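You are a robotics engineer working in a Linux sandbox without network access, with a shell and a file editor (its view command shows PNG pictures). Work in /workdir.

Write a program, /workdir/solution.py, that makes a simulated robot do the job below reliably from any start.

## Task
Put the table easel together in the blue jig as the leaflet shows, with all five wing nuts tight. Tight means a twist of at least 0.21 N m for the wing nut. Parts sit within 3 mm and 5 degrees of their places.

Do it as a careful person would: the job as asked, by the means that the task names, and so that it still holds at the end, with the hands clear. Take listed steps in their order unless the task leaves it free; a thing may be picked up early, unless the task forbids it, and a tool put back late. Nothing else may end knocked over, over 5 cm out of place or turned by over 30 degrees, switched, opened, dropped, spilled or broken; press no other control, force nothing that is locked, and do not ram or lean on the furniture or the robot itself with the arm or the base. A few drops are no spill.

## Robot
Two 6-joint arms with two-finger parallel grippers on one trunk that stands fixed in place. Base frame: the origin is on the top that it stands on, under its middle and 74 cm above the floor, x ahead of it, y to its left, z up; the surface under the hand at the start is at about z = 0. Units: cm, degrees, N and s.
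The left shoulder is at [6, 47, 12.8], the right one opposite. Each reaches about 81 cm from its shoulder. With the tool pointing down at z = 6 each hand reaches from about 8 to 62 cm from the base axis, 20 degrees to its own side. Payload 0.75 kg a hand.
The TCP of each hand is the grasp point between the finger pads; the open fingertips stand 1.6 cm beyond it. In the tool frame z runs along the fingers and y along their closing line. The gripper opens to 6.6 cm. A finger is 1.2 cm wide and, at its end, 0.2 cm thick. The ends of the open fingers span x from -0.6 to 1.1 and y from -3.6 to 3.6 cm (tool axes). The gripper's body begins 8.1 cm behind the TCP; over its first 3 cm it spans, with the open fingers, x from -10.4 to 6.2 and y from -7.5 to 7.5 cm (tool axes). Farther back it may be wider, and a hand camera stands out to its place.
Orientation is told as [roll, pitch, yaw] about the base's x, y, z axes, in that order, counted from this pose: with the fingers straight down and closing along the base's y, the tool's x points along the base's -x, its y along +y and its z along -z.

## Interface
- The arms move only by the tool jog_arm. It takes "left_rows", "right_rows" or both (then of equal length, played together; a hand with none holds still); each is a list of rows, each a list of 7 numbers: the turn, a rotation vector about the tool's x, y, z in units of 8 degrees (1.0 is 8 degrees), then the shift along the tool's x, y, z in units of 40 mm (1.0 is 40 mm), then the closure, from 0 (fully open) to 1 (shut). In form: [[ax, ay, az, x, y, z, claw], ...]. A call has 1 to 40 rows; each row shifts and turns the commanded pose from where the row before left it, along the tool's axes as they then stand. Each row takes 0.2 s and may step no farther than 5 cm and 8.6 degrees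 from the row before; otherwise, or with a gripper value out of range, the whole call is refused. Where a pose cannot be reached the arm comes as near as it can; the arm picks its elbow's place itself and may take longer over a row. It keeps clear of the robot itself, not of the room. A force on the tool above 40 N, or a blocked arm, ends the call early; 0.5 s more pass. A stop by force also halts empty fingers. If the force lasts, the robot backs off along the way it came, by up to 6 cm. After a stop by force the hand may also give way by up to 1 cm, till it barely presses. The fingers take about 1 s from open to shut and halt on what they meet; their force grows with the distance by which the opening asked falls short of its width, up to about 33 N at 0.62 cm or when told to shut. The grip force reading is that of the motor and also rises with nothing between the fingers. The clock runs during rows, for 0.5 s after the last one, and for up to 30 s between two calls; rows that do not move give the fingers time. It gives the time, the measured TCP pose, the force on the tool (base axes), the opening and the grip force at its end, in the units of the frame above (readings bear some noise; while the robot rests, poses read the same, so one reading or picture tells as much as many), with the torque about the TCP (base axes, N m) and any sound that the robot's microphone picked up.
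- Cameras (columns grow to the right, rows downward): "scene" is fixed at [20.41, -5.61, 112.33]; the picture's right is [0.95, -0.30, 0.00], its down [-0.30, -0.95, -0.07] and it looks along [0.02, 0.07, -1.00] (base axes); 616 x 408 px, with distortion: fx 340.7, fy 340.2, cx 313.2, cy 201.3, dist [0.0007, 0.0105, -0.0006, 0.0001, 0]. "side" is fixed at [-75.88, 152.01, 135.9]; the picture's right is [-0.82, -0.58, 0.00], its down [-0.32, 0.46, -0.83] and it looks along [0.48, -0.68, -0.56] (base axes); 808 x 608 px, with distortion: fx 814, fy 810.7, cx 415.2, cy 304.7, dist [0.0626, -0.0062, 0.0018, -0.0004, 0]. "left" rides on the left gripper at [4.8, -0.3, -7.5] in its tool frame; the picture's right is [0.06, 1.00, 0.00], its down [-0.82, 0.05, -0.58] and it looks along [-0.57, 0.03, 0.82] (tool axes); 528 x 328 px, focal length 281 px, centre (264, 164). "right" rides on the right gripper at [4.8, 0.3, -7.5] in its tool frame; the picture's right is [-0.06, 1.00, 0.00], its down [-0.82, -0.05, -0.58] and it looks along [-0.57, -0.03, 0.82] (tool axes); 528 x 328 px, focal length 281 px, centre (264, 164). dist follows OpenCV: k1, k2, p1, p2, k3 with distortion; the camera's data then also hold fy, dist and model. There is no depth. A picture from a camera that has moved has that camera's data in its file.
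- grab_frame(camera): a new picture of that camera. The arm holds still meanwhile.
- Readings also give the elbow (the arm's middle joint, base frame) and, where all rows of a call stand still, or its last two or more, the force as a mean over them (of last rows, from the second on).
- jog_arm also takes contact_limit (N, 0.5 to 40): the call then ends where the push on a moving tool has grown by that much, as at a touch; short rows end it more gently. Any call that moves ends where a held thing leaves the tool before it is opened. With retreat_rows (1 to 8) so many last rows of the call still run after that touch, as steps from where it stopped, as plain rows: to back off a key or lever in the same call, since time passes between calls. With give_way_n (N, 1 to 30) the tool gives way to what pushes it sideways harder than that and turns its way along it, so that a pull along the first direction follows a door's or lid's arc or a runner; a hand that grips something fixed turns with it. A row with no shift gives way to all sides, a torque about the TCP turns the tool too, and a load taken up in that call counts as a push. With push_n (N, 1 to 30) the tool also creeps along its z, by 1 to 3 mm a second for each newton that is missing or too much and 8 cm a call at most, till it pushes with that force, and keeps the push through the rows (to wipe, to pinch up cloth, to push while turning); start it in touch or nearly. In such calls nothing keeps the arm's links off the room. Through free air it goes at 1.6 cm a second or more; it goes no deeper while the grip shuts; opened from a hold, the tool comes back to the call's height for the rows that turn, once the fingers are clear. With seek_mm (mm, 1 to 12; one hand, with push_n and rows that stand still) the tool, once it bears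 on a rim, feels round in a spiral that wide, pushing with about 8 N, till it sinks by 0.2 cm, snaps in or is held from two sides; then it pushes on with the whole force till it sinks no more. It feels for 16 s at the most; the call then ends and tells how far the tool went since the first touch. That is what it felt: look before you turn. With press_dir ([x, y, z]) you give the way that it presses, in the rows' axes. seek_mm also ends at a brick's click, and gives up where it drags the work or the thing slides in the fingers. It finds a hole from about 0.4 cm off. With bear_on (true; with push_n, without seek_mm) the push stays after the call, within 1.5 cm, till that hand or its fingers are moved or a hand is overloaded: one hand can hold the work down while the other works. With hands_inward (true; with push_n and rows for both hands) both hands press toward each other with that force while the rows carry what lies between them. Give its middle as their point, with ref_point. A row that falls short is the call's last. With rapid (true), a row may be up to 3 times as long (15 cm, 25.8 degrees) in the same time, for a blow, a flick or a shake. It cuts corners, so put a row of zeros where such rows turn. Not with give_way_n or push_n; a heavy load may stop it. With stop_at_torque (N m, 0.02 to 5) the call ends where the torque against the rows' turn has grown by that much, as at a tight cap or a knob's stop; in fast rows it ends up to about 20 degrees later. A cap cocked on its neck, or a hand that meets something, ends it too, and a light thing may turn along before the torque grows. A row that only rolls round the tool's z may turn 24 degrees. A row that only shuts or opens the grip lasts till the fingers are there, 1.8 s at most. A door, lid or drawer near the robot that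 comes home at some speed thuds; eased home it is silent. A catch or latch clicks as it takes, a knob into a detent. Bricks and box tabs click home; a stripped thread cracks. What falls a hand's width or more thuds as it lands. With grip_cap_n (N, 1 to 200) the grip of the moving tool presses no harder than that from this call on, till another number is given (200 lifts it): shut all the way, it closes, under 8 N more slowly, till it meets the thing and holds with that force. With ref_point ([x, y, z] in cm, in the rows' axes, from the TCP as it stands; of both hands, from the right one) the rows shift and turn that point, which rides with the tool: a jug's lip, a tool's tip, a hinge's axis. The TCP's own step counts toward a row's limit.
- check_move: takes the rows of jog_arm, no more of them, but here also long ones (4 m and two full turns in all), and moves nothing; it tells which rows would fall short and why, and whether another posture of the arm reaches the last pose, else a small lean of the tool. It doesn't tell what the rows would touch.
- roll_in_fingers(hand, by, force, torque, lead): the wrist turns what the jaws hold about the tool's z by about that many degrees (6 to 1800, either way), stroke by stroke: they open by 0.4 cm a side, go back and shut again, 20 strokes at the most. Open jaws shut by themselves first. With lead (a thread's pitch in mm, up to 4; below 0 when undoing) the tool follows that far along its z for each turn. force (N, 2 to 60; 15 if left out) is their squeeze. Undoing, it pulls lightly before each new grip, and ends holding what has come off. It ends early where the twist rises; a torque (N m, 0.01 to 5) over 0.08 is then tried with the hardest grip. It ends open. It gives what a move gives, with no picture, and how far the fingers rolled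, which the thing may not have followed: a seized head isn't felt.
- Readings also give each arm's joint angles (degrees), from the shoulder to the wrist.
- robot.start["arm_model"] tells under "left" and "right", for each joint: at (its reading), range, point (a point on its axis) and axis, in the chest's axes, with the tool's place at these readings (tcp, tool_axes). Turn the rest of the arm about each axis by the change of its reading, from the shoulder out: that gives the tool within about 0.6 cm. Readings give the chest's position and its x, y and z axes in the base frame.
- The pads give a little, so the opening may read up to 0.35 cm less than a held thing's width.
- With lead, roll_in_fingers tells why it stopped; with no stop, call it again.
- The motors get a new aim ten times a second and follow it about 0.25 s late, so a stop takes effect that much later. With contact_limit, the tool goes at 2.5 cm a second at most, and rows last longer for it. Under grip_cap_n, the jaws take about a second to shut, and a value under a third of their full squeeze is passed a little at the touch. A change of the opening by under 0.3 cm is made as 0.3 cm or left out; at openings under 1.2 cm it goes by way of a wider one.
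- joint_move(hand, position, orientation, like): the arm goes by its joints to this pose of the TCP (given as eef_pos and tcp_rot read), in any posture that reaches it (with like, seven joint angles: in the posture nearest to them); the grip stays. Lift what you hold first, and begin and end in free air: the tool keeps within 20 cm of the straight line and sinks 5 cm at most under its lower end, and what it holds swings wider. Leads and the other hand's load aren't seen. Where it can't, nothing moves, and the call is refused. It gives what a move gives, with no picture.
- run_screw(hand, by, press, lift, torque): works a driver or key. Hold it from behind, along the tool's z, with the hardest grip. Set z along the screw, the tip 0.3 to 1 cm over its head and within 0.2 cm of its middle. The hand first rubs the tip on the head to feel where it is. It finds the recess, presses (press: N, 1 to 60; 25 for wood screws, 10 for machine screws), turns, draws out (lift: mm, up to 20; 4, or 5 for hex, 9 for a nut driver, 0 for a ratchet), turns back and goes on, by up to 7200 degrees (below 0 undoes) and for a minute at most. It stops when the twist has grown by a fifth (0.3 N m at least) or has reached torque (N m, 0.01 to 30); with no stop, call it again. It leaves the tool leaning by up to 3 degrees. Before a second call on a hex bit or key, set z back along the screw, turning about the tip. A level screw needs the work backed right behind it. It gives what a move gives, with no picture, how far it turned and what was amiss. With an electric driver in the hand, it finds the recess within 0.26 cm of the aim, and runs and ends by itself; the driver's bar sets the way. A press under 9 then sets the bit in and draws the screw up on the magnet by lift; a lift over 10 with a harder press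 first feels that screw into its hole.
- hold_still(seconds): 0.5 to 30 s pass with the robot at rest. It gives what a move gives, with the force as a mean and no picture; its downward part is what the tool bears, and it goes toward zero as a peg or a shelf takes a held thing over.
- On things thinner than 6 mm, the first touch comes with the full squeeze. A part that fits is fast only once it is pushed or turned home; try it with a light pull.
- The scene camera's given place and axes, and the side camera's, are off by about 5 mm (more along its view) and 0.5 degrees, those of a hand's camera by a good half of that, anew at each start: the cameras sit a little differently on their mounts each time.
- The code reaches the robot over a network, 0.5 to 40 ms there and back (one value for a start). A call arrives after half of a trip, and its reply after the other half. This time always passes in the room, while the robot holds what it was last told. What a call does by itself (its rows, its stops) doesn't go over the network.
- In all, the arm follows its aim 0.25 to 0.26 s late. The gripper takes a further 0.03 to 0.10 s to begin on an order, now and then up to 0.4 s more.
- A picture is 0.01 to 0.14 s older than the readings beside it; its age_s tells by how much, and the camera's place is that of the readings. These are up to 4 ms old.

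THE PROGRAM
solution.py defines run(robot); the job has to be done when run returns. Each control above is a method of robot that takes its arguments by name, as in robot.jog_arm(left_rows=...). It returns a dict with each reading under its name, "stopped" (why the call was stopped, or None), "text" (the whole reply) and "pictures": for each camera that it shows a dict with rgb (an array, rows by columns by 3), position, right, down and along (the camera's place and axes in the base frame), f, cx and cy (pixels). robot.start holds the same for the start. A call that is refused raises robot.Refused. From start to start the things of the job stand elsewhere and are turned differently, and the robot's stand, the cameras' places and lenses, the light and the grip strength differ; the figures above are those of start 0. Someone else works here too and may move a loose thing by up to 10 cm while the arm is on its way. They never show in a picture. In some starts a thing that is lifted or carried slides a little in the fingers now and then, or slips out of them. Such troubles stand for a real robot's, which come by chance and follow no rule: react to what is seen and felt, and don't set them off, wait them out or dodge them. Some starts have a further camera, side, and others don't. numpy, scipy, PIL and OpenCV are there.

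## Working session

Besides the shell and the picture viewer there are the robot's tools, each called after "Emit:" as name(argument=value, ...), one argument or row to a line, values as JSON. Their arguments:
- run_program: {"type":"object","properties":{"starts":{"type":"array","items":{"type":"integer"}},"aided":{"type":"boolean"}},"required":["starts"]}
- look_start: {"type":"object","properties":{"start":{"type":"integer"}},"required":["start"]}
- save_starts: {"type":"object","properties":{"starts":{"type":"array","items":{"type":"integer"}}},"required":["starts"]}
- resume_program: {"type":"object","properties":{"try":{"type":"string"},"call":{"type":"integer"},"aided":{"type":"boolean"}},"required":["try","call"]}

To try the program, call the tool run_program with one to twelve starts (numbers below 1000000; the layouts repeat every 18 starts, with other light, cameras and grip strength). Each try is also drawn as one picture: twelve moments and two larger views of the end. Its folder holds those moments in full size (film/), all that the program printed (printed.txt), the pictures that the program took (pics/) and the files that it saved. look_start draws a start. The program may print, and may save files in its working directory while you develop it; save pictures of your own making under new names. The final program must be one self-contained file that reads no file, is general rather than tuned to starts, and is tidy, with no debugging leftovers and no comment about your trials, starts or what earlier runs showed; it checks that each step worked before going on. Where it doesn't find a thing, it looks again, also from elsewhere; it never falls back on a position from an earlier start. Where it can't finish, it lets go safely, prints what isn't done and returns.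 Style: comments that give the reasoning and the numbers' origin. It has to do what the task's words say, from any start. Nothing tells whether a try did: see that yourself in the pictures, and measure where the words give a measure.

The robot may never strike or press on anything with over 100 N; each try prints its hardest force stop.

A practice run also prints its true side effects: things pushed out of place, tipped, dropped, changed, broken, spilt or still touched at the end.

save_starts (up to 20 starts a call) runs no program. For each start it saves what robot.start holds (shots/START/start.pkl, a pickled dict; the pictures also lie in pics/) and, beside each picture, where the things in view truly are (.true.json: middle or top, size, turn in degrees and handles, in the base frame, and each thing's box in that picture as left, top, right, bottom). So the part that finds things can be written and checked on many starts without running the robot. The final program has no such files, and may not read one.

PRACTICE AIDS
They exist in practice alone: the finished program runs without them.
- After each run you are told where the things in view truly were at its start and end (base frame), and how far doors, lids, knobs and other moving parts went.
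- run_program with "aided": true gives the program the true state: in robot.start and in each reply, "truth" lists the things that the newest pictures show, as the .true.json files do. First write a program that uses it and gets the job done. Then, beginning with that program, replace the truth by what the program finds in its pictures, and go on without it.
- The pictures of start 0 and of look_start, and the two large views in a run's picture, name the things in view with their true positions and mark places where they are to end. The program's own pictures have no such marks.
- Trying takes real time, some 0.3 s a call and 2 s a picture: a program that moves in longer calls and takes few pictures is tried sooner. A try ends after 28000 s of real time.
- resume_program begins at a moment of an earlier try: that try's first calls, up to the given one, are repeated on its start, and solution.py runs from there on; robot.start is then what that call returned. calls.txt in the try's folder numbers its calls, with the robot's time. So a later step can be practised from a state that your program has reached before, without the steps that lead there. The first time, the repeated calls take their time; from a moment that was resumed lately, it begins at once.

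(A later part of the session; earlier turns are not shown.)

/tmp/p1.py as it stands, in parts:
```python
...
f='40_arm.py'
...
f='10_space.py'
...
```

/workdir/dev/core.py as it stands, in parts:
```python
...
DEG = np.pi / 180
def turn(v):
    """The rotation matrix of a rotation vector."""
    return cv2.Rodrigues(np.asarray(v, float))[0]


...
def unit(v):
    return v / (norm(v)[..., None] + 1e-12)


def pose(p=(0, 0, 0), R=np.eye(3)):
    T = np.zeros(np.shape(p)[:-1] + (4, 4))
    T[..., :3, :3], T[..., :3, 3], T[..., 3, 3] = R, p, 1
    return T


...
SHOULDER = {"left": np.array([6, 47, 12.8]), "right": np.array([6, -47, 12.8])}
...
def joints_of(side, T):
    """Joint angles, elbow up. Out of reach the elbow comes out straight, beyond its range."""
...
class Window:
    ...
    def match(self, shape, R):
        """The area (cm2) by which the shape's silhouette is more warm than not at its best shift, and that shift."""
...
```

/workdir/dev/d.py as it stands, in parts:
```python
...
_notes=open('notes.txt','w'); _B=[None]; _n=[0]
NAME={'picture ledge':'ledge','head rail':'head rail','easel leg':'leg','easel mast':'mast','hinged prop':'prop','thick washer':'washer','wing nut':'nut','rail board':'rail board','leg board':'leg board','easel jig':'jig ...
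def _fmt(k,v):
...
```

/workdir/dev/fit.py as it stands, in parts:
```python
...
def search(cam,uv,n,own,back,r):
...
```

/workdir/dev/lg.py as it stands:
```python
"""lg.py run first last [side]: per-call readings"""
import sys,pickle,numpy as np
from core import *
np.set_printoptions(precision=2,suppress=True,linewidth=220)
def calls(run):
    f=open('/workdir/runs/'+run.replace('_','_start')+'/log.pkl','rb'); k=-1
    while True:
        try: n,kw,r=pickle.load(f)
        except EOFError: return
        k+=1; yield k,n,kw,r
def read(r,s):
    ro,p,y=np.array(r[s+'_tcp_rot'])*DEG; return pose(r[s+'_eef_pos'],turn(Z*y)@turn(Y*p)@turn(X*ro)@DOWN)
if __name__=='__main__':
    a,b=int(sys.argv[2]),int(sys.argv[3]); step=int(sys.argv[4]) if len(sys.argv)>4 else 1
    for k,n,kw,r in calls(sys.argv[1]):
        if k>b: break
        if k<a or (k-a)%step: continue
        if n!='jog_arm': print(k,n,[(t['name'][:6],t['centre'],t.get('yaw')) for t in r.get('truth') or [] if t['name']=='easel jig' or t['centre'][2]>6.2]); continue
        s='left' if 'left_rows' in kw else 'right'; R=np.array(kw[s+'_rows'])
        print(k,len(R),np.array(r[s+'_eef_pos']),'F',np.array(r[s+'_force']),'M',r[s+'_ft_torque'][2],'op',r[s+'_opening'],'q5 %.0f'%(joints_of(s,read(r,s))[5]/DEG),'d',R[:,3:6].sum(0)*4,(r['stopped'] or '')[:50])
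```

```bash
cd /workdir/dev; python lg.py 036_222 1290 1318 | cut -c1-190 | sed 's/grab_frame.*/grab/'; echo; python lg.py 036_222 1353 1362 | cut -c1-190 | sed 's/grab_frame.*/grab/'; sed -n '295,368p' ../runs/036_start222/notes.txt | grep -v "^  \|^Key\|^Trace\|CHECK" | cut -c1-170
```

```text
1290 2 [39.95 -1.91  9.1 ] F [5.7 8.4 3.2] M 0.0 op 4.4 q5 -8 d [0.01 0.01 0.25] 
1291 2 [39.98 -1.89  8.97] F [4.9 7.  2.8] M -0.02 op 4.4 q5 -8 d [0.01 0.01 0.25] 
1292 2 [40.01 -1.81  8.85] F [6.3 7.8 3.1] M -0.02 op 4.4 q5 -8 d [0.01 0.01 0.25] 
1293 2 [40.01 -1.87  8.49] F [5.7 8.6 2.6] M -0.01 op 4.4 q5 -8 d [0.01 0.01 0.25] 
1294 grab
1295 6 [39.14 -1.5   8.5 ] F [ 9.8 14.1  1.9] M 0.02 op 4.4 q5 68 d [-0.05  1.03 -0.9 ] 
1296 6 [39.21 -1.57  8.46] F [ 7.6 11.2  0.3] M -0.01 op 4.4 q5 69 d [-0.33 -0.11  0.02] 
1297 6 [39.47 -1.85  8.62] F [ 0.4 -0.2 -2.1] M -0.02 op 4.4 q5 69 d [-0.3  -0.08  0.01] 
1298 6 [39.55 -1.84  8.67] F [-3.2 -3.2 -2.8] M 0.01 op 4.4 q5 69 d [-0.12 -0.02  0.  ] 
1299 6 [39.55 -1.84  8.71] F [7.9 9.7 1.1] M 0.01 op 4.4 q5 69 d [-0.01 -0.05 -0.  ] 
1300 2 [39.64 -1.82  8.29] F [5.2 6.5 3.4] M -0.01 op 1.54 q5 69 d [ 0.01 -0.01  0.86] 
1301 5 [39.08 -1.5   7.98] F [0.5 2.1 0.6] M 0.03 op 1.33 q5 115 d [0. 0. 0.] stopped in row 5 (right hand): the torque grew by 
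1302 4 [39.28 -1.6   8.15] F [-9.6 -5.3  0.2] M 0.12 op 1.62 q5 119 d [-1.57  0.84 -0.33] 
1303 3 [39.26 -1.61  8.19] F [-9.1 -4.5  0.5] M 0.12 op 1.65 q5 125 d [0. 0. 0.] 
1304 3 [39.25 -1.53  8.19] F [-8.2 -5.2  1. ] M 0.15 op 1.67 q5 131 d [0. 0. 0.] 
1305 3 [39.29 -1.44  8.17] F [-1.2  6.   0.7] M 0.04 op 1.64 q5 138 d [0. 0. 0.] 
1306 3 [39.37 -1.42  8.2 ] F [-2.5  5.6 -0.5] M 0.11 op 1.58 q5 144 d [0. 0. 0.] 
1307 3 [39.48 -1.49  8.22] F [0.9 0.  0.1] M 0.05 op 1.51 q5 150 d [0. 0. 0.] stopped in row 3 (right hand): the held thing left
1308 2 [39.64 -1.49  8.25] F [-1.2  2.7 -2.9] M 0.07 op 1.35 q5 164 d [-0.84  1.19 -0.1 ] 
1309 grab
1310 12 [39.94 -2.7   8.45] F [ 9.3 16.3 -0.1] M -0.04 op 4.49 q5 -45 d [-0.72  0.38 -0.98] 
1311 2 [38.92 -2.13  8.01] F [ 3.2 11.8  3.5] M -0.01 op 1.63 q5 -45 d [-0.04  0.01  0.86] 
1312 10 [40.5  -3.14  7.9 ] F [ 4.   5.2 -2.4] M 0.03 op 1.48 q5 165 d [0. 0. 0.] 
1313 12 [39.3  -2.43  8.67] F [ 2.4  7.9 -1.8] M 0.02 op 4.36 q5 -45 d [-0.04  0.03 -0.86] 
1314 6 [40.56 -3.32  8.67] F [ 8.1  9.7 -1.8] M 0.02 op 4.38 q5 -45 d [ 0.12  0.02 -0.  ] 
1315 6 [40.39 -3.22  8.71] F [10.7 14.7  1.1] M -0.04 op 4.38 q5 -45 d [-0.27  0.21 -0.02] 
1316 6 [40.22 -3.04  8.88] F [5.4 8.2 1.9] M -0.02 op 4.38 q5 -45 d [-0.22  0.15 -0.01] 
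1317 6 [40.08 -2.97  8.93] F [-3.8 -5.9 -4. ] M 0.01 op 4.38 q5 -44 d [-0.13  0.09 -0.01] 
1318 2 [40.18 -2.73  8.74] F [5.1 6.8 2.6] M -0.01 op 1.48 q5 -45 d [-0.15  0.05  0.85] 

1353 grab
1354 12 [42.02 -5.37  9.24] F [2.6 4.2 1.2] M -0.04 op 4.38 q5 72 d [ 0.29  0.28 -1.03] 
1355 2 [42.06 -5.36  8.57] F [7.6 8.8 3.5] M -0.01 op 1.48 q5 73 d [-0.02  0.02  0.71] 
1356 4 [41.6  -4.93  8.55] F [ 8.2 11.7  3.2] M 0.04 op 1.74 q5 121 d [0. 0. 0.] stopped in row 4 (right hand): the torque grew by 
1357 4 [41.57 -4.96  8.58] F [ 8.7 14.1  5. ] M 0.12 op 1.73 q5 126 d [-0.69  0.32  0.12] 
1358 3 [41.54 -4.96  8.65] F [-4.5 -1.7  0.2] M 0.13 op 1.77 q5 132 d [0. 0. 0.] 
1359 3 [41.34 -4.83  8.66] F [7.8 9.8 3.4] M 0.01 op 1.29 q5 138 d [0. 0. 0.] stopped in row 3 (right hand): the held thing left
1360 4 [41.47 -4.8   8.49] F [-9.5 -8.1 -4.7] M 0.08 op 1.63 q5 144 d [-0.67  0.77  0.24] 
1361 3 [41.5  -4.75  8.49] F [ 0.8  4.5 -2.8] M 0.09 op 1.62 q5 150 d [0. 0. 0.] 
1362 3 [41.52 -4.77  8.68] F [-11.4  -9.3  -4.9] M 0.08 op 1.59 q5 156 d [0. 0. 0.] 
[1362|1859s] GAVE UP step=the middle nut
[1368|1870s] nut? nut #144 rating=2.60 score=0.68 rest=0.12 p=33.76,-42.93,1.66 tilt=115.01 roll=-0.04 tr=[33.4,-43.6,1.6]y-54.0t115
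[1368|1870s] shift nut arm=right cost=2.67 at=-0.00,1.37,1.47 lean=30.00 then=53.01 rest=32.00 to=34.00,-38.00,2.23 w=3.20 open=5.00
[1372|1892s] hover nut 0.75/69 #146 area=3.99 moved=0.18,0.01,0.00
[1389|1908s] gripped nut short=0.09 opening=3.10 miss=-0.12,0.14,-0.12,-0.17,0.11,0.19 pressed=0.21 F=3.00
[1402|1926s] laid nut short=0.24 pressed=0.27 opening=3.10 F=10.30
[1408|1937s] nut? nut #147 rating=2.55 score=0.93 rest=0.13 p=33.75,-37.28,2.01 tilt=0.02 roll=-0.00 tr=[33.5,-37.8,2.0]y-5.0t0
[1408|1937s] plan nut arm=right cost=0.27 at=0.05,0.00,1.72 lean=4.00 then=4.00 rest=0.00 to=24.66,6.49,7.58 w=1.36 open=3.16
[1410|1944s] hover nut 0.65/62 #149 area=2.14 moved=0.16,0.02,-0.00
[1429|1962s] gripped nut short=0.01 opening=1.26 miss=-0.12,-0.01,-0.01,-0.25,-0.15,0.24 pressed=0.38 F=1.80
[1432|1969s] held nut 0.55/49 #150 marks=0.61 G=-0.05,0.00,-0.05,-0.17,-2.30,0.26
[1432|1969s] JIG SLID #151 r=0.68 n=199 by=0.13,-0.40,0.00,0.00,0.00,-0.85
[1441|1976s] held nut 0.69/48 #152 marks=0.67 G=-0.00,-0.02,-0.02,-0.09,-0.03,0.35
[1455|1989s] lowered nut short=0.12 miss=-0.05,-0.02,-0.12,-0.37,0.22,0.08 force=2.60,8.30,8.20 pressed=0.70
[1456|1989s] held nut 0.63/49 #153 marks=0.66 G=-0.00,0.02,-0.00,0.09,-0.08,-0.46
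[1456|1989s] home? nut off=0.03,-0.05,-0.17 tr=[25.1,6.0,7.6]y73.0t0
[1461|1996s] settle k=1 off=-0.19,0.28,0.01 lead=0.26,-0.11,0.00
[1462|1997s] settle k=2 off=-0.26,0.28,0.00 lead=0.16,0.00,0.00
[1463|1999s] settle k=3 off=-0.14,0.17,0.00 lead=0.10,0.07,0.00
[1463|1999s] stroke k=0 off=-0.14,0.17,-0.15 lead=0.10,0.07,0.00 seen=24.91,6.14,7.89 start=32.91 tr=[24.3,4.6,7.6]y59.0t2
[1466|2002s] JIG SLID #154 r=0.59 n=217 by=-0.31,-1.14,0.00,0.00,0.00,2.07
[1467|2006s] stroke k=1 off=-0.17,-0.00,-0.18 lead=0.04,0.07,0.00 seen=24.24,4.73,7.88 start=-45.00 tr=None
[1470|2013s] stroke k=2 off=-0.02,0.19,-0.08 lead=0.03,0.14,0.01 seen=24.24,4.73,7.88 start=-45.00 tr=None
[1473|2017s] jig #155 r=0.06,0.00 n=224 moved=0.21,-0.04,-0.02,0.00,0.00,0.03
[1473|2017s] TROUBLE step=the ledge's left nut why=the jig is no longer where it was
[1482|2034s] JIG SLID #156 r=0.72 n=858 by=-1.18,-2.03,0.00,0.00,0.00,7.59
[1486|2044s] measured nut #158 score=0.84 gap=-0.04,-0.00,0.57,-0.18,-0.13,133.84 second=#157 tr=[22.1,1.2,7.6]y134.0t0
[1509|2071s] stroke k=0 off=0.02,0.20,-0.34 lead=0.01,0.08,0.00 seen=22.08,1.37,7.82 start=-64.66 tr=[22.1,1.2,7.6]y134.0t0
[1520|2086s] stroke k=1 off=0.01,-0.02,-0.71 lead=0.01,0.07,0.00 seen=22.09,1.36,7.78 start=-45.00 tr=[22.2,1.3,7.5]y-62.0t0
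[1530|2100s] stroke k=2 off=-0.01,0.09,-0.54 lead=-0.00,0.10,0.00 seen=22.09,1.36,7.78 start=-45.00 tr=[22.2,1.3,7.5]y120.0t0
[1541|2115s] stroke k=3 off=0.03,0.04,-0.57 lead=0.01,0.11,0.00 seen=22.09,1.39,7.82 start=-45.00 tr=[22.2,1.3,7.4]y-62.0t0
[1552|2131s] stroke k=4 off=0.05,-0.04,-0.54 lead=0.03,0.09,0.00 seen=22.09,1.39,7.82 start=-45.00 tr=[22.2,1.2,7.4]y118.0t0
[1562|2146s] stroke k=5 off=-0.02,-0.13,-0.85 lead=0.02,0.04,0.00 seen=22.09,1.39,7.82 start=-45.00 tr=[22.2,1.3,7.3]y-65.0t0
[1573|2161s] stroke k=6 off=-0.04,0.05,-0.58 lead=-0.00,0.05,0.00 seen=22.08,1.41,7.80 start=-45.00 tr=[22.2,1.3,7.3]y115.0t0
[1583|2176s] stroke k=7 off=-0.03,0.10,-0.58 lead=-0.01,0.09,0.00 seen=22.08,1.41,7.80 start=-45.00 tr=[22.2,1.3,7.2]y-62.0t0
[1593|2192s] stroke k=8 off=0.04,-0.17,-0.75 lead=0.00,0.02,0.00 seen=22.08,1.41,7.80 start=-45.00 tr=[21.8,0.5,7.2]y178.0t0
[1603|2204s] JIG SLID #159 r=0.58 n=204 by=-0.11,-1.04,0.00,0.00,0.00,3.08
[1605|2209s] settle k=1 off=-0.14,0.22,0.00 lead=-0.17,0.17,0.00
[1605|2209s] stroke k=9 off=-0.14,0.22,-0.26 lead=-0.17,0.17,0.00 seen=21.29,-0.02,7.86 start=-45.00 tr=[21.5,-1.5,7.2]y-160.0t0
[1607|2213s] TROUBLE step=the ledge's left nut why=the fork has slipped off the nut
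[1615|2227s] JIG SLID #160 r=0.68 n=793 by=0.20,-1.05,0.00,0.00,0.00,2.82
[1619|2234s] measured nut #162 score=0.84 gap=0.00,0.06,0.20,0.32,0.24,135.07 second=#161 tr=[21.3,-1.7,7.2]y134.0t0
[1644|2263s] settle k=1 off=-0.16,0.23,0.00 lead=-0.12,0.20,0.00
[1645|2265s] settle k=2 off=-0.15,0.21,0.00 lead=-0.18,0.28,0.00
[1645|2265s] stroke k=0 off=-0.15,0.21,-0.58 lead=-0.18,0.28,0.00 seen=21.24,-1.51,7.85 start=-65.57 tr=[21.3,-1.6,7.2]y134.0t0
[1657|2283s] settle k=1 off=0.07,-0.23,-0.00 lead=-0.13,0.11,0.00
[1657|2283s] stroke k=1 off=0.07,-0.22,-0.56 lead=-0.13,0.11,0.00 seen=21.21,-1.52,7.85 start=-45.00 tr=[21.3,-1.6,7.1]y-64.0t0
[1668|2299s] settle k=1 off=0.11,-0.04,0.00 lead=0.03,0.07,0.00
[1668|2299s] stroke k=2 off=0.11,-0.03,-0.60 lead=0.03,0.07,0.00 seen=21.21,-1.52,7.85 start=-45.00 tr=[21.0,-2.2,7.1]y-176.0t0
[1679|2315s] settle k=1 off=0.24,-0.07,0.00 lead=0.56,-0.08,0.00
[1679|2315s] stroke k=3 off=0.25,-0.07,-0.62 lead=0.56,-0.08,0.00 seen=20.98,-1.94,7.82 start=-51.63 tr=[22.6,-1.3,7.1]y74.0t0
[1681|2319s] TROUBLE step=the ledge's left nut why=the fork has slipped off the nut
[1689|2332s] JIG SLID #163 r=0.78 n=955 by=1.00,-0.05,0.00,0.00,0.00,-1.67
[1693|2340s] measured nut #165 score=0.90 gap=0.01,0.05,0.10,-0.38,-0.18,74.73 second=#164 tr=[22.6,-1.3,7.1]y74.0t0
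[1717|2365s] stroke k=0 off=0.17,-0.04,-0.54 lead=0.06,-0.02,0.00 seen=22.56,-1.20,7.84 start=-6.92 tr=[22.6,-1.3,7.1]y74.0t0
[1722|2374s] settle k=1 off=-0.48,0.19,-0.00 lead=0.29,0.04,0.00
[1723|2375s] settle k=2 off=-0.36,0.05,-0.00 lead=0.14,0.06,0.00
[1724|2377s] settle k=3 off=-0.20,-0.02,-0.00 lead=0.06,0.05,0.00
[1724|2377s] stroke k=1 off=-0.19,-0.01,-0.73 lead=0.06,0.05,0.00 seen=22.55,-1.26,7.82 start=-45.00 tr=[23.3,-1.0,7.1]y77.0t0
[1728|2386s] settle k=1 off=-0.12,0.06,0.00 lead=-0.09,0.16,0.00
[1728|2386s] stroke k=2 off=-0.11,0.07,-0.66 lead=-0.09,0.16,0.00 seen=22.55,-1.26,7.82 start=-45.00 tr=[23.3,-1.0,7.1]y32.0t0
[1731|2390s] JIG SLID #166 r=0.63 n=215 by=0.64,0.09,0.00,0.00,0.00,-2.11
[1732|2394s] stroke k=3 off=0.00,-0.14,-0.99 lead=-0.10,0.10,0.00 seen=23.27,-0.87,7.78 start=-45.00 tr=[23.4,-0.9,7.1]y-8.0t0
[1735|2402s] stroke k=4 off=0.13,-0.12,-0.67 lead=-0.04,0.04,0.00 seen=23.27,-0.87,7.78 start=-45.00 tr=[23.3,-1.0,7.1]y-2.0t0
[1739|2410s] stroke k=5 off=0.06,0.19,-0.69 lead=-0.02,0.12,0.00 seen=23.27,-0.87,7.78 start=-39.00 tr=[24.8,1.1,7.0]y115.0t0
[1742|2414s] jig #167 r=0.07,0.02 n=244 moved=0.10,-0.03,-0.01,0.01,-0.00,0.17
[1742|2414s] TROUBLE step=the ledge's left nut why=the jig is no longer where it was
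[1750|2428s] JIG SLID #168 r=0.68 n=755 by=0.77,1.59,0.00,0.00,0.00,-3.22
[1754|2438s] measured nut #170 score=0.82 gap=0.01,0.06,0.03,0.68,-0.11,117.67 second=#169 tr=[24.8,1.1,7.0]y116.0t0
[1777|2462s] stroke k=0 off=0.16,-0.08,-0.58 lead=0.06,-0.03,0.00 seen=24.71,1.30,7.87 start=-51.51 tr=[24.8,1.1,7.0]y116.0t0
[1783|2469s] tight k=0 M=0.51 off=-0.24,0.11,-0.29 op=1.72 lean=0.80
[1789|2478s] measured nut #172 score=0.80 gap=0.00,0.04,0.04,-0.88,0.06,87.64 second=#171 tr=[24.6,0.8,7.0]y88.0t0
[1793|2489s] nut? nut #173 rating=2.74 score=0.78 rest=0.06 p=18.57,-39.63,0.74 tilt=115.04 roll=0.04 tr=[18.2,-40.0,0.5]y-154.0t115
```

```bash
cd /workdir/dev; grep "settle\|stroke k=0\|TROUBLE\|tight" ../runs/036_start224/notes.txt | sed 's/seen=.*start/start/; s/why=Trace.*//' | cut -c1-130 | awk -F'[][|]' '$2>1150' | head -120
```

```text
[1156|1465s] TROUBLE step=the head rail's right nut why=the nut does not come to lie as it should
[1417|1828s] settle k=1 off=-0.34,0.04,0.01 lead=-0.31,0.07,0.01
[1418|1830s] settle k=2 off=-0.10,0.11,0.00 lead=-0.35,0.12,0.01
[1418|1830s] stroke k=0 off=-0.11,0.11,-0.43 lead=-0.35,0.12,0.01 start=-90.14 tr=[39.5,-7.4,7.6]y-40.0t0
[1462|1926s] tight k=11 M=0.62 off=0.01,0.27,0.34 op=1.32 lean=1.97
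[1561|2063s] stroke k=0 off=-0.08,0.21,-0.90 lead=-0.04,0.06,0.00 start=-10.35 tr=[39.6,-1.4,8.2]y-115.0t0
[1607|2159s] tight k=12 M=0.49 off=-0.32,-0.02,-0.42 op=1.62 lean=3.26
[1617|2175s] TROUBLE step=the middle nut 
[1649|2216s] stroke k=0 off=0.05,0.15,-0.39 lead=0.02,0.05,0.00 start=4.16 tr=[39.6,-1.3,7.6]y-129.0t0
[1655|2224s] tight k=0 M=0.62 off=-0.10,0.08,0.08 op=1.75 lean=3.73
[1665|2240s] TROUBLE step=the middle nut 
[1695|2280s] stroke k=0 off=0.12,-0.01,-0.37 lead=0.04,-0.01,0.00 start=26.94 tr=[39.6,-1.3,7.6]y-153.0t0
[1700|2287s] tight k=0 M=0.64 off=-0.04,0.12,-0.09 op=1.72 lean=3.62
[1710|2305s] TROUBLE step=the middle nut 
[1741|2344s] stroke k=0 off=0.15,0.10,-1.05 lead=0.05,0.02,0.00 start=42.37 tr=[39.6,-1.4,7.6]y-168.0t0
[1744|2348s] tight k=0 M=0.48 off=-0.31,0.15,-0.46 op=1.42 lean=3.33
[1754|2364s] TROUBLE step=the middle nut 
[1788|2408s] settle k=1 off=0.21,-0.02,0.00 lead=0.17,-0.01,0.00
[1788|2408s] stroke k=0 off=0.21,-0.02,-0.04 lead=0.17,-0.01,0.00 start=51.49 tr=[39.6,-1.3,7.6]y-178.0t0
[1800|2425s] settle k=1 off=-0.95,0.77,0.02 lead=-0.65,0.61,0.02
[1801|2427s] settle k=2 off=-0.47,0.33,0.01 lead=-0.70,0.70,0.02
[1802|2429s] settle k=3 off=-0.45,0.30,0.01 lead=-0.70,0.70,0.02
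[1803|2430s] settle k=4 off=-0.44,0.30,0.01 lead=-0.70,0.70,0.03
[1803|2430s] TROUBLE step=the middle nut why=the hand does not stay over the nut
[1833|2470s] settle k=1 off=-0.72,0.72,0.01 lead=-0.69,0.55,0.01
[1834|2472s] settle k=2 off=-0.44,0.46,0.01 lead=-0.70,0.70,0.01
[1835|2474s] settle k=3 off=-0.49,0.12,-0.01 lead=-0.70,0.70,0.00
[1836|2475s] settle k=4 off=-0.40,0.16,-0.01 lead=-0.70,0.70,0.00
[1836|2475s] TROUBLE step=the middle nut why=the hand does not stay over the nut
[1871|2518s] settle k=1 off=-0.77,0.57,0.00 lead=-0.68,0.52,0.00
[1872|2520s] settle k=2 off=-0.48,0.35,0.00 lead=-0.70,0.66,0.01
[1873|2522s] settle k=3 off=-0.53,0.15,-0.01 lead=-0.70,0.70,0.00
[1874|2524s] settle k=4 off=-0.54,0.08,-0.01 lead=-0.70,0.70,-0.00
[1874|2524s] TROUBLE step=the middle nut why=the hand does not stay over the nut
[1967|2650s] settle k=1 off=-1.06,0.67,-0.04 lead=-0.24,0.64,0.02
[1968|2652s] settle k=2 off=-0.87,0.44,-0.04 lead=-0.59,0.70,0.01
[1969|2654s] settle k=3 off=-0.53,0.36,-0.02 lead=-0.70,0.70,-0.00
[1970|2656s] settle k=4 off=-0.39,0.36,-0.01 lead=-0.70,0.70,-0.00
[1970|2656s] TROUBLE step=the ledge's left nut why=the hand does not stay over the nut
[2007|2706s] stroke k=0 off=-0.13,-0.14,-0.61 lead=-0.05,-0.05,0.00 start=38.68 tr=[22.4,7.7,7.6]y72.0t0
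[2058|2808s] tight k=12 M=0.70 off=0.07,0.11,-0.17 op=1.72 lean=0.51
[2208|3006s] settle k=1 off=-0.65,0.82,0.15 lead=-0.48,0.70,0.22
[2209|3008s] settle k=2 off=-0.44,0.56,0.11 lead=-0.66,0.70,0.26
[2210|3010s] settle k=3 off=-0.34,0.57,0.13 lead=-0.70,0.70,0.31
[2211|3011s] settle k=4 off=-0.34,0.51,0.11 lead=-0.70,0.70,0.36
[2211|3011s] TROUBLE step=the head rail's left nut why=the hand does not stay over the nut
[2249|3062s] settle k=1 off=0.19,-0.04,-0.00 lead=0.21,-0.11,-0.00
[2249|3062s] stroke k=0 off=0.19,-0.04,-0.76 lead=0.21,-0.11,-0.00 start=-79.98 tr=[40.5,4.7,7.6]y28.0t0
[2291|3157s] tight k=11 M=0.48 off=0.21,0.16,0.07 op=1.65 lean=0.32
```

```bash
cd /workdir/dev; cat > ph.py <<'E'
"""ph.py runs: history of the prop's swing against the mast once seated"""
from lg import *
for run in sys.argv[1:]:
    last=0; out=[]; mast=None
    for k,n,kw,r in calls(run):
        T={t['name']:t for t in r.get('truth') or []}
        if 'easel mast' in T: mast=T['easel mast']['yaw']
        if 'hinged prop' in T and 'easel mast' in T and abs(T['hinged prop']['centre'][2]-6.5)<.15:
            s=(T['hinged prop']['yaw']-mast+180)%360-180
            if abs(s-last)>=2: out.append(f'{k}:{s:.0f}'); last=s
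    ck=[l.split('|')[0][1:]+l.split('] ')[1][:2] for l in open('/workdir/runs/'+run.replace('_','_start')+'/notes.txt') if 'CHECKPOINT 9' in l or 'CHECKPOINT 6' in l or 'middle nut' in l][:3]
    print(run,' '.join(out)[:150],'|',ck)
E
python ph.py 036_{216,234,252,221,230,248,222,226,232,228,217,224}
```

```text
036_216  | ['596CH', '1064CH', '1249TR']
036_234 1077:21 1090:19 1103:10 1108:14 | ['488CH', '927CH', '1136TR']
036_252  | ['513CH', '857CH', '912TR']
036_221  | ['493CH', '897CH', '1050TR']
036_230  | ['461CH', '819CH', '1007TR']
036_248  | ['530CH', '888CH', '1071TR']
036_222 715:-2 1061:8 1062:5 1065:11 1068:15 1069:13 1070:7 1076:1 1078:3 1080:-24 1082:-21 1086:-24 1089:-19 1090:-24 1092:-22 1093:-24 1094:-21 1096:-24 109 | ['534CH', '953CH', '959TR']
036_226  | ['585CH', '1059CH', '1206TR']
036_232  | ['503CH', '825CH', '1014TR']
036_228  | ['527CH', '870CH', '1020TR']
036_217  | ['481CH', '829CH', '1031TR']
036_224  | ['637CH', '1468CH', '1617TR']
```

```bash
cd /workdir/dev; cat > ab.py <<'E'
"""ab.py run side [first last]: residual read - modelled aim, at calls that roll the wrist or travel"""
from lg import *
def hist(run,s):
    aim=None
    for k,n,kw,r in calls(run):
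        if n=='start': aim=read(r,s); continue
        if n!='jog_arm' or s+'_rows' not in kw: continue
        R=np.array(kw[s+'_rows'])
        for row in R: aim=aim@pose(row[3:6]*4,turn(row[:3]*8*DEG))
        T=read(r,s); st=r['stopped'] or ('OOR' if 'out of reach' in r['text'] else '')
        out=unit((T[:3,3]-SHOULDER[s])*(1,1,0)); d=(T-aim)[:3,3]
        yield k,len(R),np.array([d@out,d@np.cross(Z,out),d[2]]),(joints_of(s,T)-joints_of(s,aim))/DEG,abs(R[:,2]).sum()*8,st,r
        if st: aim=T
if __name__=='__main__':
    a,b=int(sys.argv[3]),int(sys.argv[4])
    for k,n,d,dq,roll,st,r in hist(sys.argv[1],sys.argv[2]):
        if a<=k<=b and (st or roll>30 or len(sys.argv)>5): print(k,n,d,dq.round(1),f'{roll:.0f}',r[sys.argv[2]+'_opening'],st[:70])
E
python ab.py 036_222 right 1195 1320
```

```text
1197 5 [-0.11  0.12 -0.63] [ 0.1  0.7 -0.2  0.1  0.4 -1. ] 60 4.37 
1199 5 [-0.13 -0.21 -0.13] [ -0.1   0.1   0.1  -0.3   0.3 -67.6] 112 1.31 stopped in row 4 (right hand): the torque grew by the amount asked; th
1203 1 [-0.14 -0.25 -0.2 ] [-0.2  0.2  0.  -0.2  0.3 -3.9] 0 4.36 OOR
1206 10 [ 0.26  0.19 -0.63] [ 0.2  1.8 -2.1 -0.1  1.2  0.3] 49 6.56 
1208 16 [ 0.21  0.25 -0.48] [ 0.4  1.2 -1.2 -0.2  0.7  0.3] 90 6.56 
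1210 11 [0.06 0.02 0.54] [ 0.3  0.2 -1.4 -0.6  1.  -0. ] 44 6.56 
1212 11 [-0.03  0.31  0.6 ] [ 0.3  0.3 -1.7  0.   1.3  0.3] 54 6.56 
1216 13 [ 0.51  0.   -0.6 ] [ 0.3  2.5 -3.2 -0.5  1.6  0.1] 66 6.56 
1218 12 [0.07 0.05 1.01] [ 0.1  0.8 -3.3 -0.2  1.7  0.1] 59 6.56 
1220 14 [0.01 0.12 0.57] [ 0.3  0.8 -2.6 -0.5  1.6 -0.1] 80 6.56 
1222 27 [0.07 0.21 0.6 ] [ 0.3  0.4 -1.8 -0.2  1.4 -0.3] 174 6.56 
1224 16 [ 0.23  0.24 -0.48] [ 0.4  1.3 -1.3 -0.3  0.9  0.2] 90 6.56 
1248 6 [ 0.2   0.08 -0.01] [ 0.1  1.1 -2.  -0.1  1.2 -0.4] 78 4.36 
1250 5 [ 0.04 -0.77  0.12] [ -0.5   1.   -2.1  -0.8   1.9 -52.7] 96 1.82 stopped in row 5 (right hand): the torque grew by the amount asked; th
1253 1 [ 0.02 -0.71  0.1 ] [-0.6 -0.  -0.2 -0.3  0.1 -5.2] 0 4.43 OOR
1256 14 [ 0.07  1.08 -0.86] [ 1.1  1.3 -0.7  0.   0.6  1. ] 77 6.6 
1258 16 [-0.06  1.05 -0.87] [ 1.2  0.6  0.6 -0.1 -0.5  1. ] 90 6.6 
1260 11 [0.13 1.01 0.17] [ 1.2  0.1 -0.6 -0.1  0.2  0.8] 44 6.6 
1262 11 [-0.16  1.17  0.33] [ 1.3 -0.7  0.7 -0.  -0.2  1.3] 54 6.6 
1266 23 [ 0.38  1.11 -0.87] [ 1.4  1.1 -0.3 -0.3 -0.1  0.8] 146 6.6 
1268 14 [ 0.34  0.89 -0.75] [ 1.1  0.9 -0.  -0.2 -0.3  1. ] 80 6.6 
1270 12 [ 0.35  1.04 -0.82] [ 1.4  1.3 -0.6 -0.4  0.3  1.3] 58 6.6 
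1272 16 [0.08 1.15 0.66] [ 1.3 -0.4 -0.6 -0.1  0.4  0.6] 94 6.6 
1274 16 [-0.    1.06 -0.15] [ 1.2 -0.1  0.4 -0.1 -0.4  1. ] 90 6.6 
1276 9 [-0.14  0.97  0.33] [ 1.  -0.9  1.  -0.1 -0.4  0.6] 39 4.4 
1295 6 [-0.03  0.88 -0.72] [ 0.9  0.6  0.3 -0.  -0.3  0.5] 78 4.4 
1296 6 [-0.08  1.14 -0.76] [ 1.2  0.4  0.6 -0.1 -0.5  1.4] 90 4.4 
1297 6 [-0.19  1.07 -0.6 ] [ 1.1  0.2  0.7 -0.2 -0.2  1.1] 90 4.4 
1298 6 [-0.17  1.13 -0.55] [ 1.2  0.1  0.9 -0.1 -0.4  1.3] 90 4.4 
1299 6 [-0.13  1.16 -0.51] [ 1.2  0.2  0.7  0.  -0.3  1.1] 90 4.4 
1301 5 [-0.12  1.76 -0.38] [  1.7   0.    0.7   0.4  -0.3 -50.4] 97 1.33 stopped in row 5 (right hand): the torque grew by the amount asked; th
1307 3 [ 0.11  1.45 -0.14] [ 1.4  0.2 -0.   0.2 -0.3 -0.9] 6 1.51 stopped in row 3 (right hand): the held thing left the tool; the comma
1310 12 [ 0.02  0.87 -0.9 ] [ 0.8  0.9  0.1  0.4 -0.3  0.4] 210 4.49 
1312 10 [-0.04  0.16 -0.59] [ 0.1  0.6  0.1  0.  -0.1 -0.2] 210 1.48 
1313 12 [-0.13  1.55 -0.68] [1.4 0.6 0.1 0.5 0.2 0.1] 210 4.36 
1314 6 [-0.    0.08 -0.68] [ 0.1  0.7 -0.   0.  -0.1  0.4] 90 4.38 
1315 6 [-0.06 -0.06 -0.65] [-0.1  0.5  0.3  0.2 -0.2  0.2] 90 4.38 
1316 6 [-0.08 -0.08 -0.48] [-0.1  0.5 -0.1  0.2  0.2  0.1] 90 4.38 
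1317 6 [-0.14 -0.08 -0.43] [-0.1  0.4  0.2  0.   0.1  0.5] 90 4.38 
1319 10 [-0.07 -0.08  0.04] [-0.1 -0.1  0.1  0.1  0.1 -0.3] 210 1.48 
```

```bash
cd /workdir/dev; cat > t52.py <<'E'
from ab import *
import glob,re,collections
C=collections.defaultdict(list)
for d in sorted(glob.glob('/workdir/runs/03[56]_start*')):
    run=d.split('/')[-1].replace('_start','_')
    for k,n,kw,r in calls(run):
        if n!='jog_arm': continue
        t=r['text']; head=t[:t.find('clock:')] if 'clock:' in t else t[:300]
        tail=re.sub(r'[-0-9.]+','#',head).strip()
        C[(bool(r['stopped']),tail[:330])].append((run,k))
for (s,t),v in sorted(C.items(),key=lambda e:-len(e[1])): print(len(v),s,v[0],repr(t))
E
python t52.py | cut -c1-420
```

```text
35111 False ('035_198', 1) ''
235 True ('035_198', 853) ''
```

```bash
cd /workdir/dev; cat > t52.py <<'E'
from ab import *
import glob,re,collections
C=collections.defaultdict(list)
for d in sorted(glob.glob('/workdir/runs/03[56]_start*')):
    run=d.split('/')[-1].replace('_start','_')
    for k,n,kw,r in calls(run):
        if n!='jog_arm': continue
        L=[l for l in r['text'].split('\n') if not re.match(r'(clock|left_|right_|chest)',l)]
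        tail=re.sub(r'left|right','H',re.sub(r'-?[0-9][0-9.]*','#',' | '.join(L))).strip()
        C[(bool(r['stopped']),tail[:400])].append((run,k))
for (s,t),v in sorted(C.items(),key=lambda e:-len(e[1])): print(len(v),s,v[0],repr(t))
E
python t52.py | cut -c1-480
```

```text
34485 False ('035_198', 1) "H joints allow a turn about the tool's z of: [#, #]"
593 False ('035_207', 1152) "H joints allow a turn about the tool's z of: [#, #] | stops so far: #, the hardest at # N"
213 True ('035_198', 853) "H joints allow a turn about the tool's z of: [#, #] | stopped in row # (H hand): the torque grew by the amount asked; the commanded pose is now the measured one"
21 False ('035_198', 858) "H hand out of reach, approached as far as the arm can: row # (row #: the arm can't take that pose from this posture; short by # cm and # degrees) | H joints allow a turn about the tool's z of: [#, #]"
16 True ('035_199', 1061) "H joints allow a turn about the tool's z of: [#, #] | stopped in row # (H hand): the held thing H the tool; the commanded pose is now the measured one"
10 False ('035_198', 1231) "H hand out of reach, approached as far as the arm can: row # (row #: the arm is stretched; short by # cm and # degrees) | H joints allow a turn about the tool's z of: [#, #]"
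5 True ('035_207', 1303) "H joints allow a turn about the tool's z of: [#, #] | stops so far: #, the hardest at # N | stopped in row # (H hand): the torque grew by the amount asked; the commanded pose is now the measured one"
2 False ('035_198', 1442) "H hand out of reach, approached as far as the arm can: row # (row #: the arm would meet the robot's body; short by # cm and # degrees) | H joints allow a turn about the tool's z of: [#, #]"
1 True ('035_207', 1151) "H joints allow a turn about the tool's z of: [#, #] | stops so far: #, the hardest at # N | stopped in row # (H hand): the force on the tool passed its limit at # N (the readings are from after the stop); the commanded pose is now the measured one"
```

```bash
cd /workdir/dev; cat > t53.py <<'E'
from lg import *
import glob,re
for d in sorted(glob.glob('/workdir/runs/03[56]_start*')):
    run=d.split('/')[-1].replace('_start','_'); A={}; pend={}
    for k,n,kw,r in calls(run):
        if n=='start':
            for s in('left','right'): A[s]=[read(r,s)]*2
            continue
        if n!='jog_arm': continue
        s='left' if 'left_rows' in kw else 'right'; R=np.array(kw[s+'_rows']); T=read(r,s)
        for row in R: A[s]=[a@pose(row[3:6]*4,turn(row[:3]*8*DEG)) for a in A[s]]
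        out=unit((T[:3,3]-SHOULDER[s])*(1,1,0)); f=lambda a:np.array([(T-a)[:3,3]@out,(T-a)[:3,3]@np.cross(Z,out),(T-a)[2,3],(joints_of(s,T)-joints_of(s,a))[5]/DEG])
        if s in pend:
            if len(R)>8 and not r['stopped'] and 'out of reach' not in r['text']: pend[s][1].append(np.r_[f(A[s][0]),f(A[s][1])])
            if r['stopped'] or len(pend[s][1])>=8 or 'out of reach' in r['text']:
                m=np.median(pend[s][1],0) if pend[s][1] else np.zeros(8); print(pend[s][0],'| noreset',m[:4].round(1),'reset',m[4:].round(1),len(pend[s][1])); del pend[s]
        if r['stopped']: A[s]=[T,T]
        elif 'out of reach' in r['text']:
            m=re.search(r'row (\d+): the arm (\S+ \S+).*short by (\S+) cm and (\S+)',r['text'])
            pend[s]=(f"{run} {k} {s[0]} r{m[1]}/{len(R)} {m[2][:8]} {m[3]}cm {m[4]}d q6aim{joints_of(s,A[s][0])[5]/DEG:.0f} q6{r[s+'_joint angles'][6]:.0f} d{f(A[s][0]).round(1)}",[]); A[s][1]=T
E
python t53.py | cut -c1-220
```

```text
035_198 858 r r1/1 can't ta 0.0cm 4.0d q6aim158 q6154 d[-0.1 -0.2  0.1 -3.6] | noreset [ 1.9  0.4  0.3 -2.9] reset [ 0.1  0.2  0.1 -0.1] 8
035_198 1033 r r1/1 can't ta 0.0cm 4.0d q6aim132 q6128 d[ 0.1 -0.6 -0.3 -3.7] | noreset [ 0.5 -1.8  0.3 -7.9] reset [-0.   0.4  0.6  0.3] 8
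035_198 1231 r r1/1 is stret 0.0cm 3.0d q6aim69 q666 d[-0.   0.4 -0.3 -2.7] | noreset [ 1.1 -0.5  0.4 -4.6] reset [ 0.3 -0.3  0.5 -0.9] 8
035_198 1432 r r1/1 is stret 0.0cm 4.0d q6aim85 q680 d[-0.1 -0.6 -0.2 -4.6] | noreset [ 1.9 -1.6 -0.  -8. ] reset [-0.4  0.4 -0.2  1. ] 8
035_199 1179 r r1/1 can't ta 0.0cm 4.0d q6aim73 q668 d[-0.1 -0.2 -0.3 -4.2] | noreset [ 2.1 -1.   0.5 -7.5] reset [-0.1  0.3  0.6  0.1] 8
035_199 1418 r r1/1 is stret 0.0cm 4.0d q6aim75 q672 d[ 0.   0.1 -0.3 -3.8] | noreset [ 3.2 -0.1  0.1 -4.5] reset [ 0.1 -0.   0.3 -1.3] 8
035_204 858 r r1/1 can't ta 0.0cm 3.0d q6aim147 q6144 d[-0.4 -0.1  0.  -2.9] | noreset [ 1.4  0.1  0.3 -3.1] reset [0.3 0.3 0.1 0.1] 8
036_216 784 r r1/1 can't ta 0.0cm 3.0d q6aim144 q6141 d[-0.3 -0.1 -0.1 -3.2] | noreset [ 1.6  0.5  0.3 -2.8] reset [0.2 0.4 0.2 0.1] 8
036_216 1058 r r1/1 can't ta 0.0cm 6.0d q6aim-6 q6-11 d[ 0.1 -0.   0.5 -5.3] | noreset [  1.   -2.3  -0.3 -11.1] reset [-0.1  0.  -0.3 -0.2] 8
036_216 1239 r r1/1 is stret 0.0cm 4.0d q6aim72 q668 d[-0.2 -0.3  0.  -3.9] | noreset [-0.3 -0.2  0.2 -3.8] reset [0.2 0.3 0.3 0.1] 8
036_216 1284 l r1/1 is stret 0.0cm 3.0d q6aim-13 q616 d[ 0.1 -0.5  0.2 -3.4] | noreset [-0.  -0.3 -0.1 -3.1] reset [-0.   0.5 -0.3  0.4] 8
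036_216 1380 l r1/1 is stret 0.0cm 3.0d q6aim24 q6-20 d[ 0.  -0.   0.2 -3.7] | noreset [ 0.4 -0.4 -0.1 -3.7] reset [-0.1 -0.1 -0.3  0.4] 8
036_216 1474 l r1/1 can't ta 0.0cm 3.0d q6aim47 q6-44 d[ 0.1 -0.2 -0.3 -3.4] | noreset [ 0.3 -0.2  0.2 -3.6] reset [0.  0.  0.4 0.1] 8
036_216 1521 l r1/1 is stret 0.0cm 5.0d q6aim60 q6-54 d[ 0.1 -0.1  0.  -6. ] | noreset [ 0.9 -1.4 -0.  -7.5] reset [-0.2  0.1 -0.   0.1] 8
036_216 1780 l r1/1 can't ta 0.0cm 4.0d q6aim128 q6-124 d[-0.2 -0.4  0.3 -4.5] | noreset [-0.6  0.9 -0.2 -3.1] reset [ 0.3  0.2 -0.5  0.6] 8
036_217 674 r r1/1 can't ta 0.0cm 3.0d q6aim145 q6142 d[-0.3 -0.3 -0.1 -3.1] | noreset [ 1.5  0.3  0.2 -3. ] reset [0.2 0.4 0.1 0.2] 8
036_217 823 r r1/1 can't ta 0.0cm 3.0d q6aim148 q6145 d[-0.1  0.5 -0.3 -3.1] | noreset [ 0.2 -1.3  0.5 -6.6] reset [ 0.2 -0.2  0.4  0.1] 8
036_217 1068 r r1/1 can't ta 0.0cm 5.0d q6aim107 q6100 d[-0.2 -0.1 -0.3 -6.2] | noreset [-0.6 -0.3 -0.1 -5.9] reset [0.1 0.2 0.2 0.6] 8
036_217 1296 r r1/1 can't ta 0.0cm 3.0d q6aim-24 q6-27 d[ 0.2 -0.   0.1 -3.2] | noreset [ 0.8 -0.4 -0.1 -4.5] reset [-0.2  0.1  0.2 -0.3] 8
036_221 891 r r1/1 can't ta 0.0cm 3.0d q6aim171 q6167 d[-0.1  0.6 -0.3 -3.6] | noreset [ 1.6 -0.6  0.5 -3.8] reset [ 0.2 -0.3  0.7  0.3] 8
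036_221 1090 r r1/1 can't ta 0.0cm 3.0d q6aim100 q695 d[-0.2 -0.  -0.6 -4.9] | noreset [-0.2  0.  -0.1 -4.4] reset [0.2 0.4 0.5 1. ] 8
036_222 959 r r38/40 would me 0.3cm 0.0d q6aim26 q631 d[-0.4  1.1  3.3  4.8] | noreset [-1.   0.4  3.2  3.6] reset [-0.1  0.1 -0.3 -0.4] 8
036_222 1203 r r1/1 can't ta 0.0cm 4.0d q6aim115 q6111 d[-0.1 -0.2 -0.2 -3.9] | noreset [-0.3 -0.3  0.4 -3.9] reset [0.1 0.2 0.6 0.1] 8
036_222 1253 r r1/1 can't ta 0.0cm 5.0d q6aim124 q6119 d[ 0.  -0.7  0.1 -5.2] | noreset [-0.5  0.2 -0.7 -4.5] reset [ 0.1  1.1 -0.8  1. ] 8
036_234 687 r r1/1 can't ta 0.0cm 4.0d q6aim147 q6143 d[-0.4 -0.2 -0.1 -3.7] | noreset [ 1.9  0.6  0.4 -3.1] reset [0.3 0.5 0.3 0.4] 8
036_234 921 r r1/1 can't ta 0.0cm 5.0d q6aim9 q65 d[ 0.1 -0.2  0.4 -4.8] | noreset [ 1.  -2.  -0.3 -9.9] reset [ 0.1  0.2 -0.3 -0.4] 8
036_234 1315 r r1/1 is stret 0.0cm 4.0d q6aim130 q6125 d[-0.2 -0.3 -0.  -4.7] | noreset [-0.3  0.1 -0.1 -4.1] reset [ 0.3  0.8 -0.1  0.7] 8
036_234 1597 r r1/1 is stret 0.0cm 4.0d q6aim90 q686 d[-0.1 -0.2  0.1 -4.3] | noreset [ 3.4  0.1  0.3 -4.2] reset [-0.3  0.3 -0.3 -0. ] 8
036_252 1515 r r1/1 can't ta 0.0cm 3.0d q6aim124 q6119 d[-0.1 -0.7 -0.2 -4.1] | noreset [ 0.2 -0.7  0.3 -3.7] reset [0.2 1.  0.3 1.3] 8
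```

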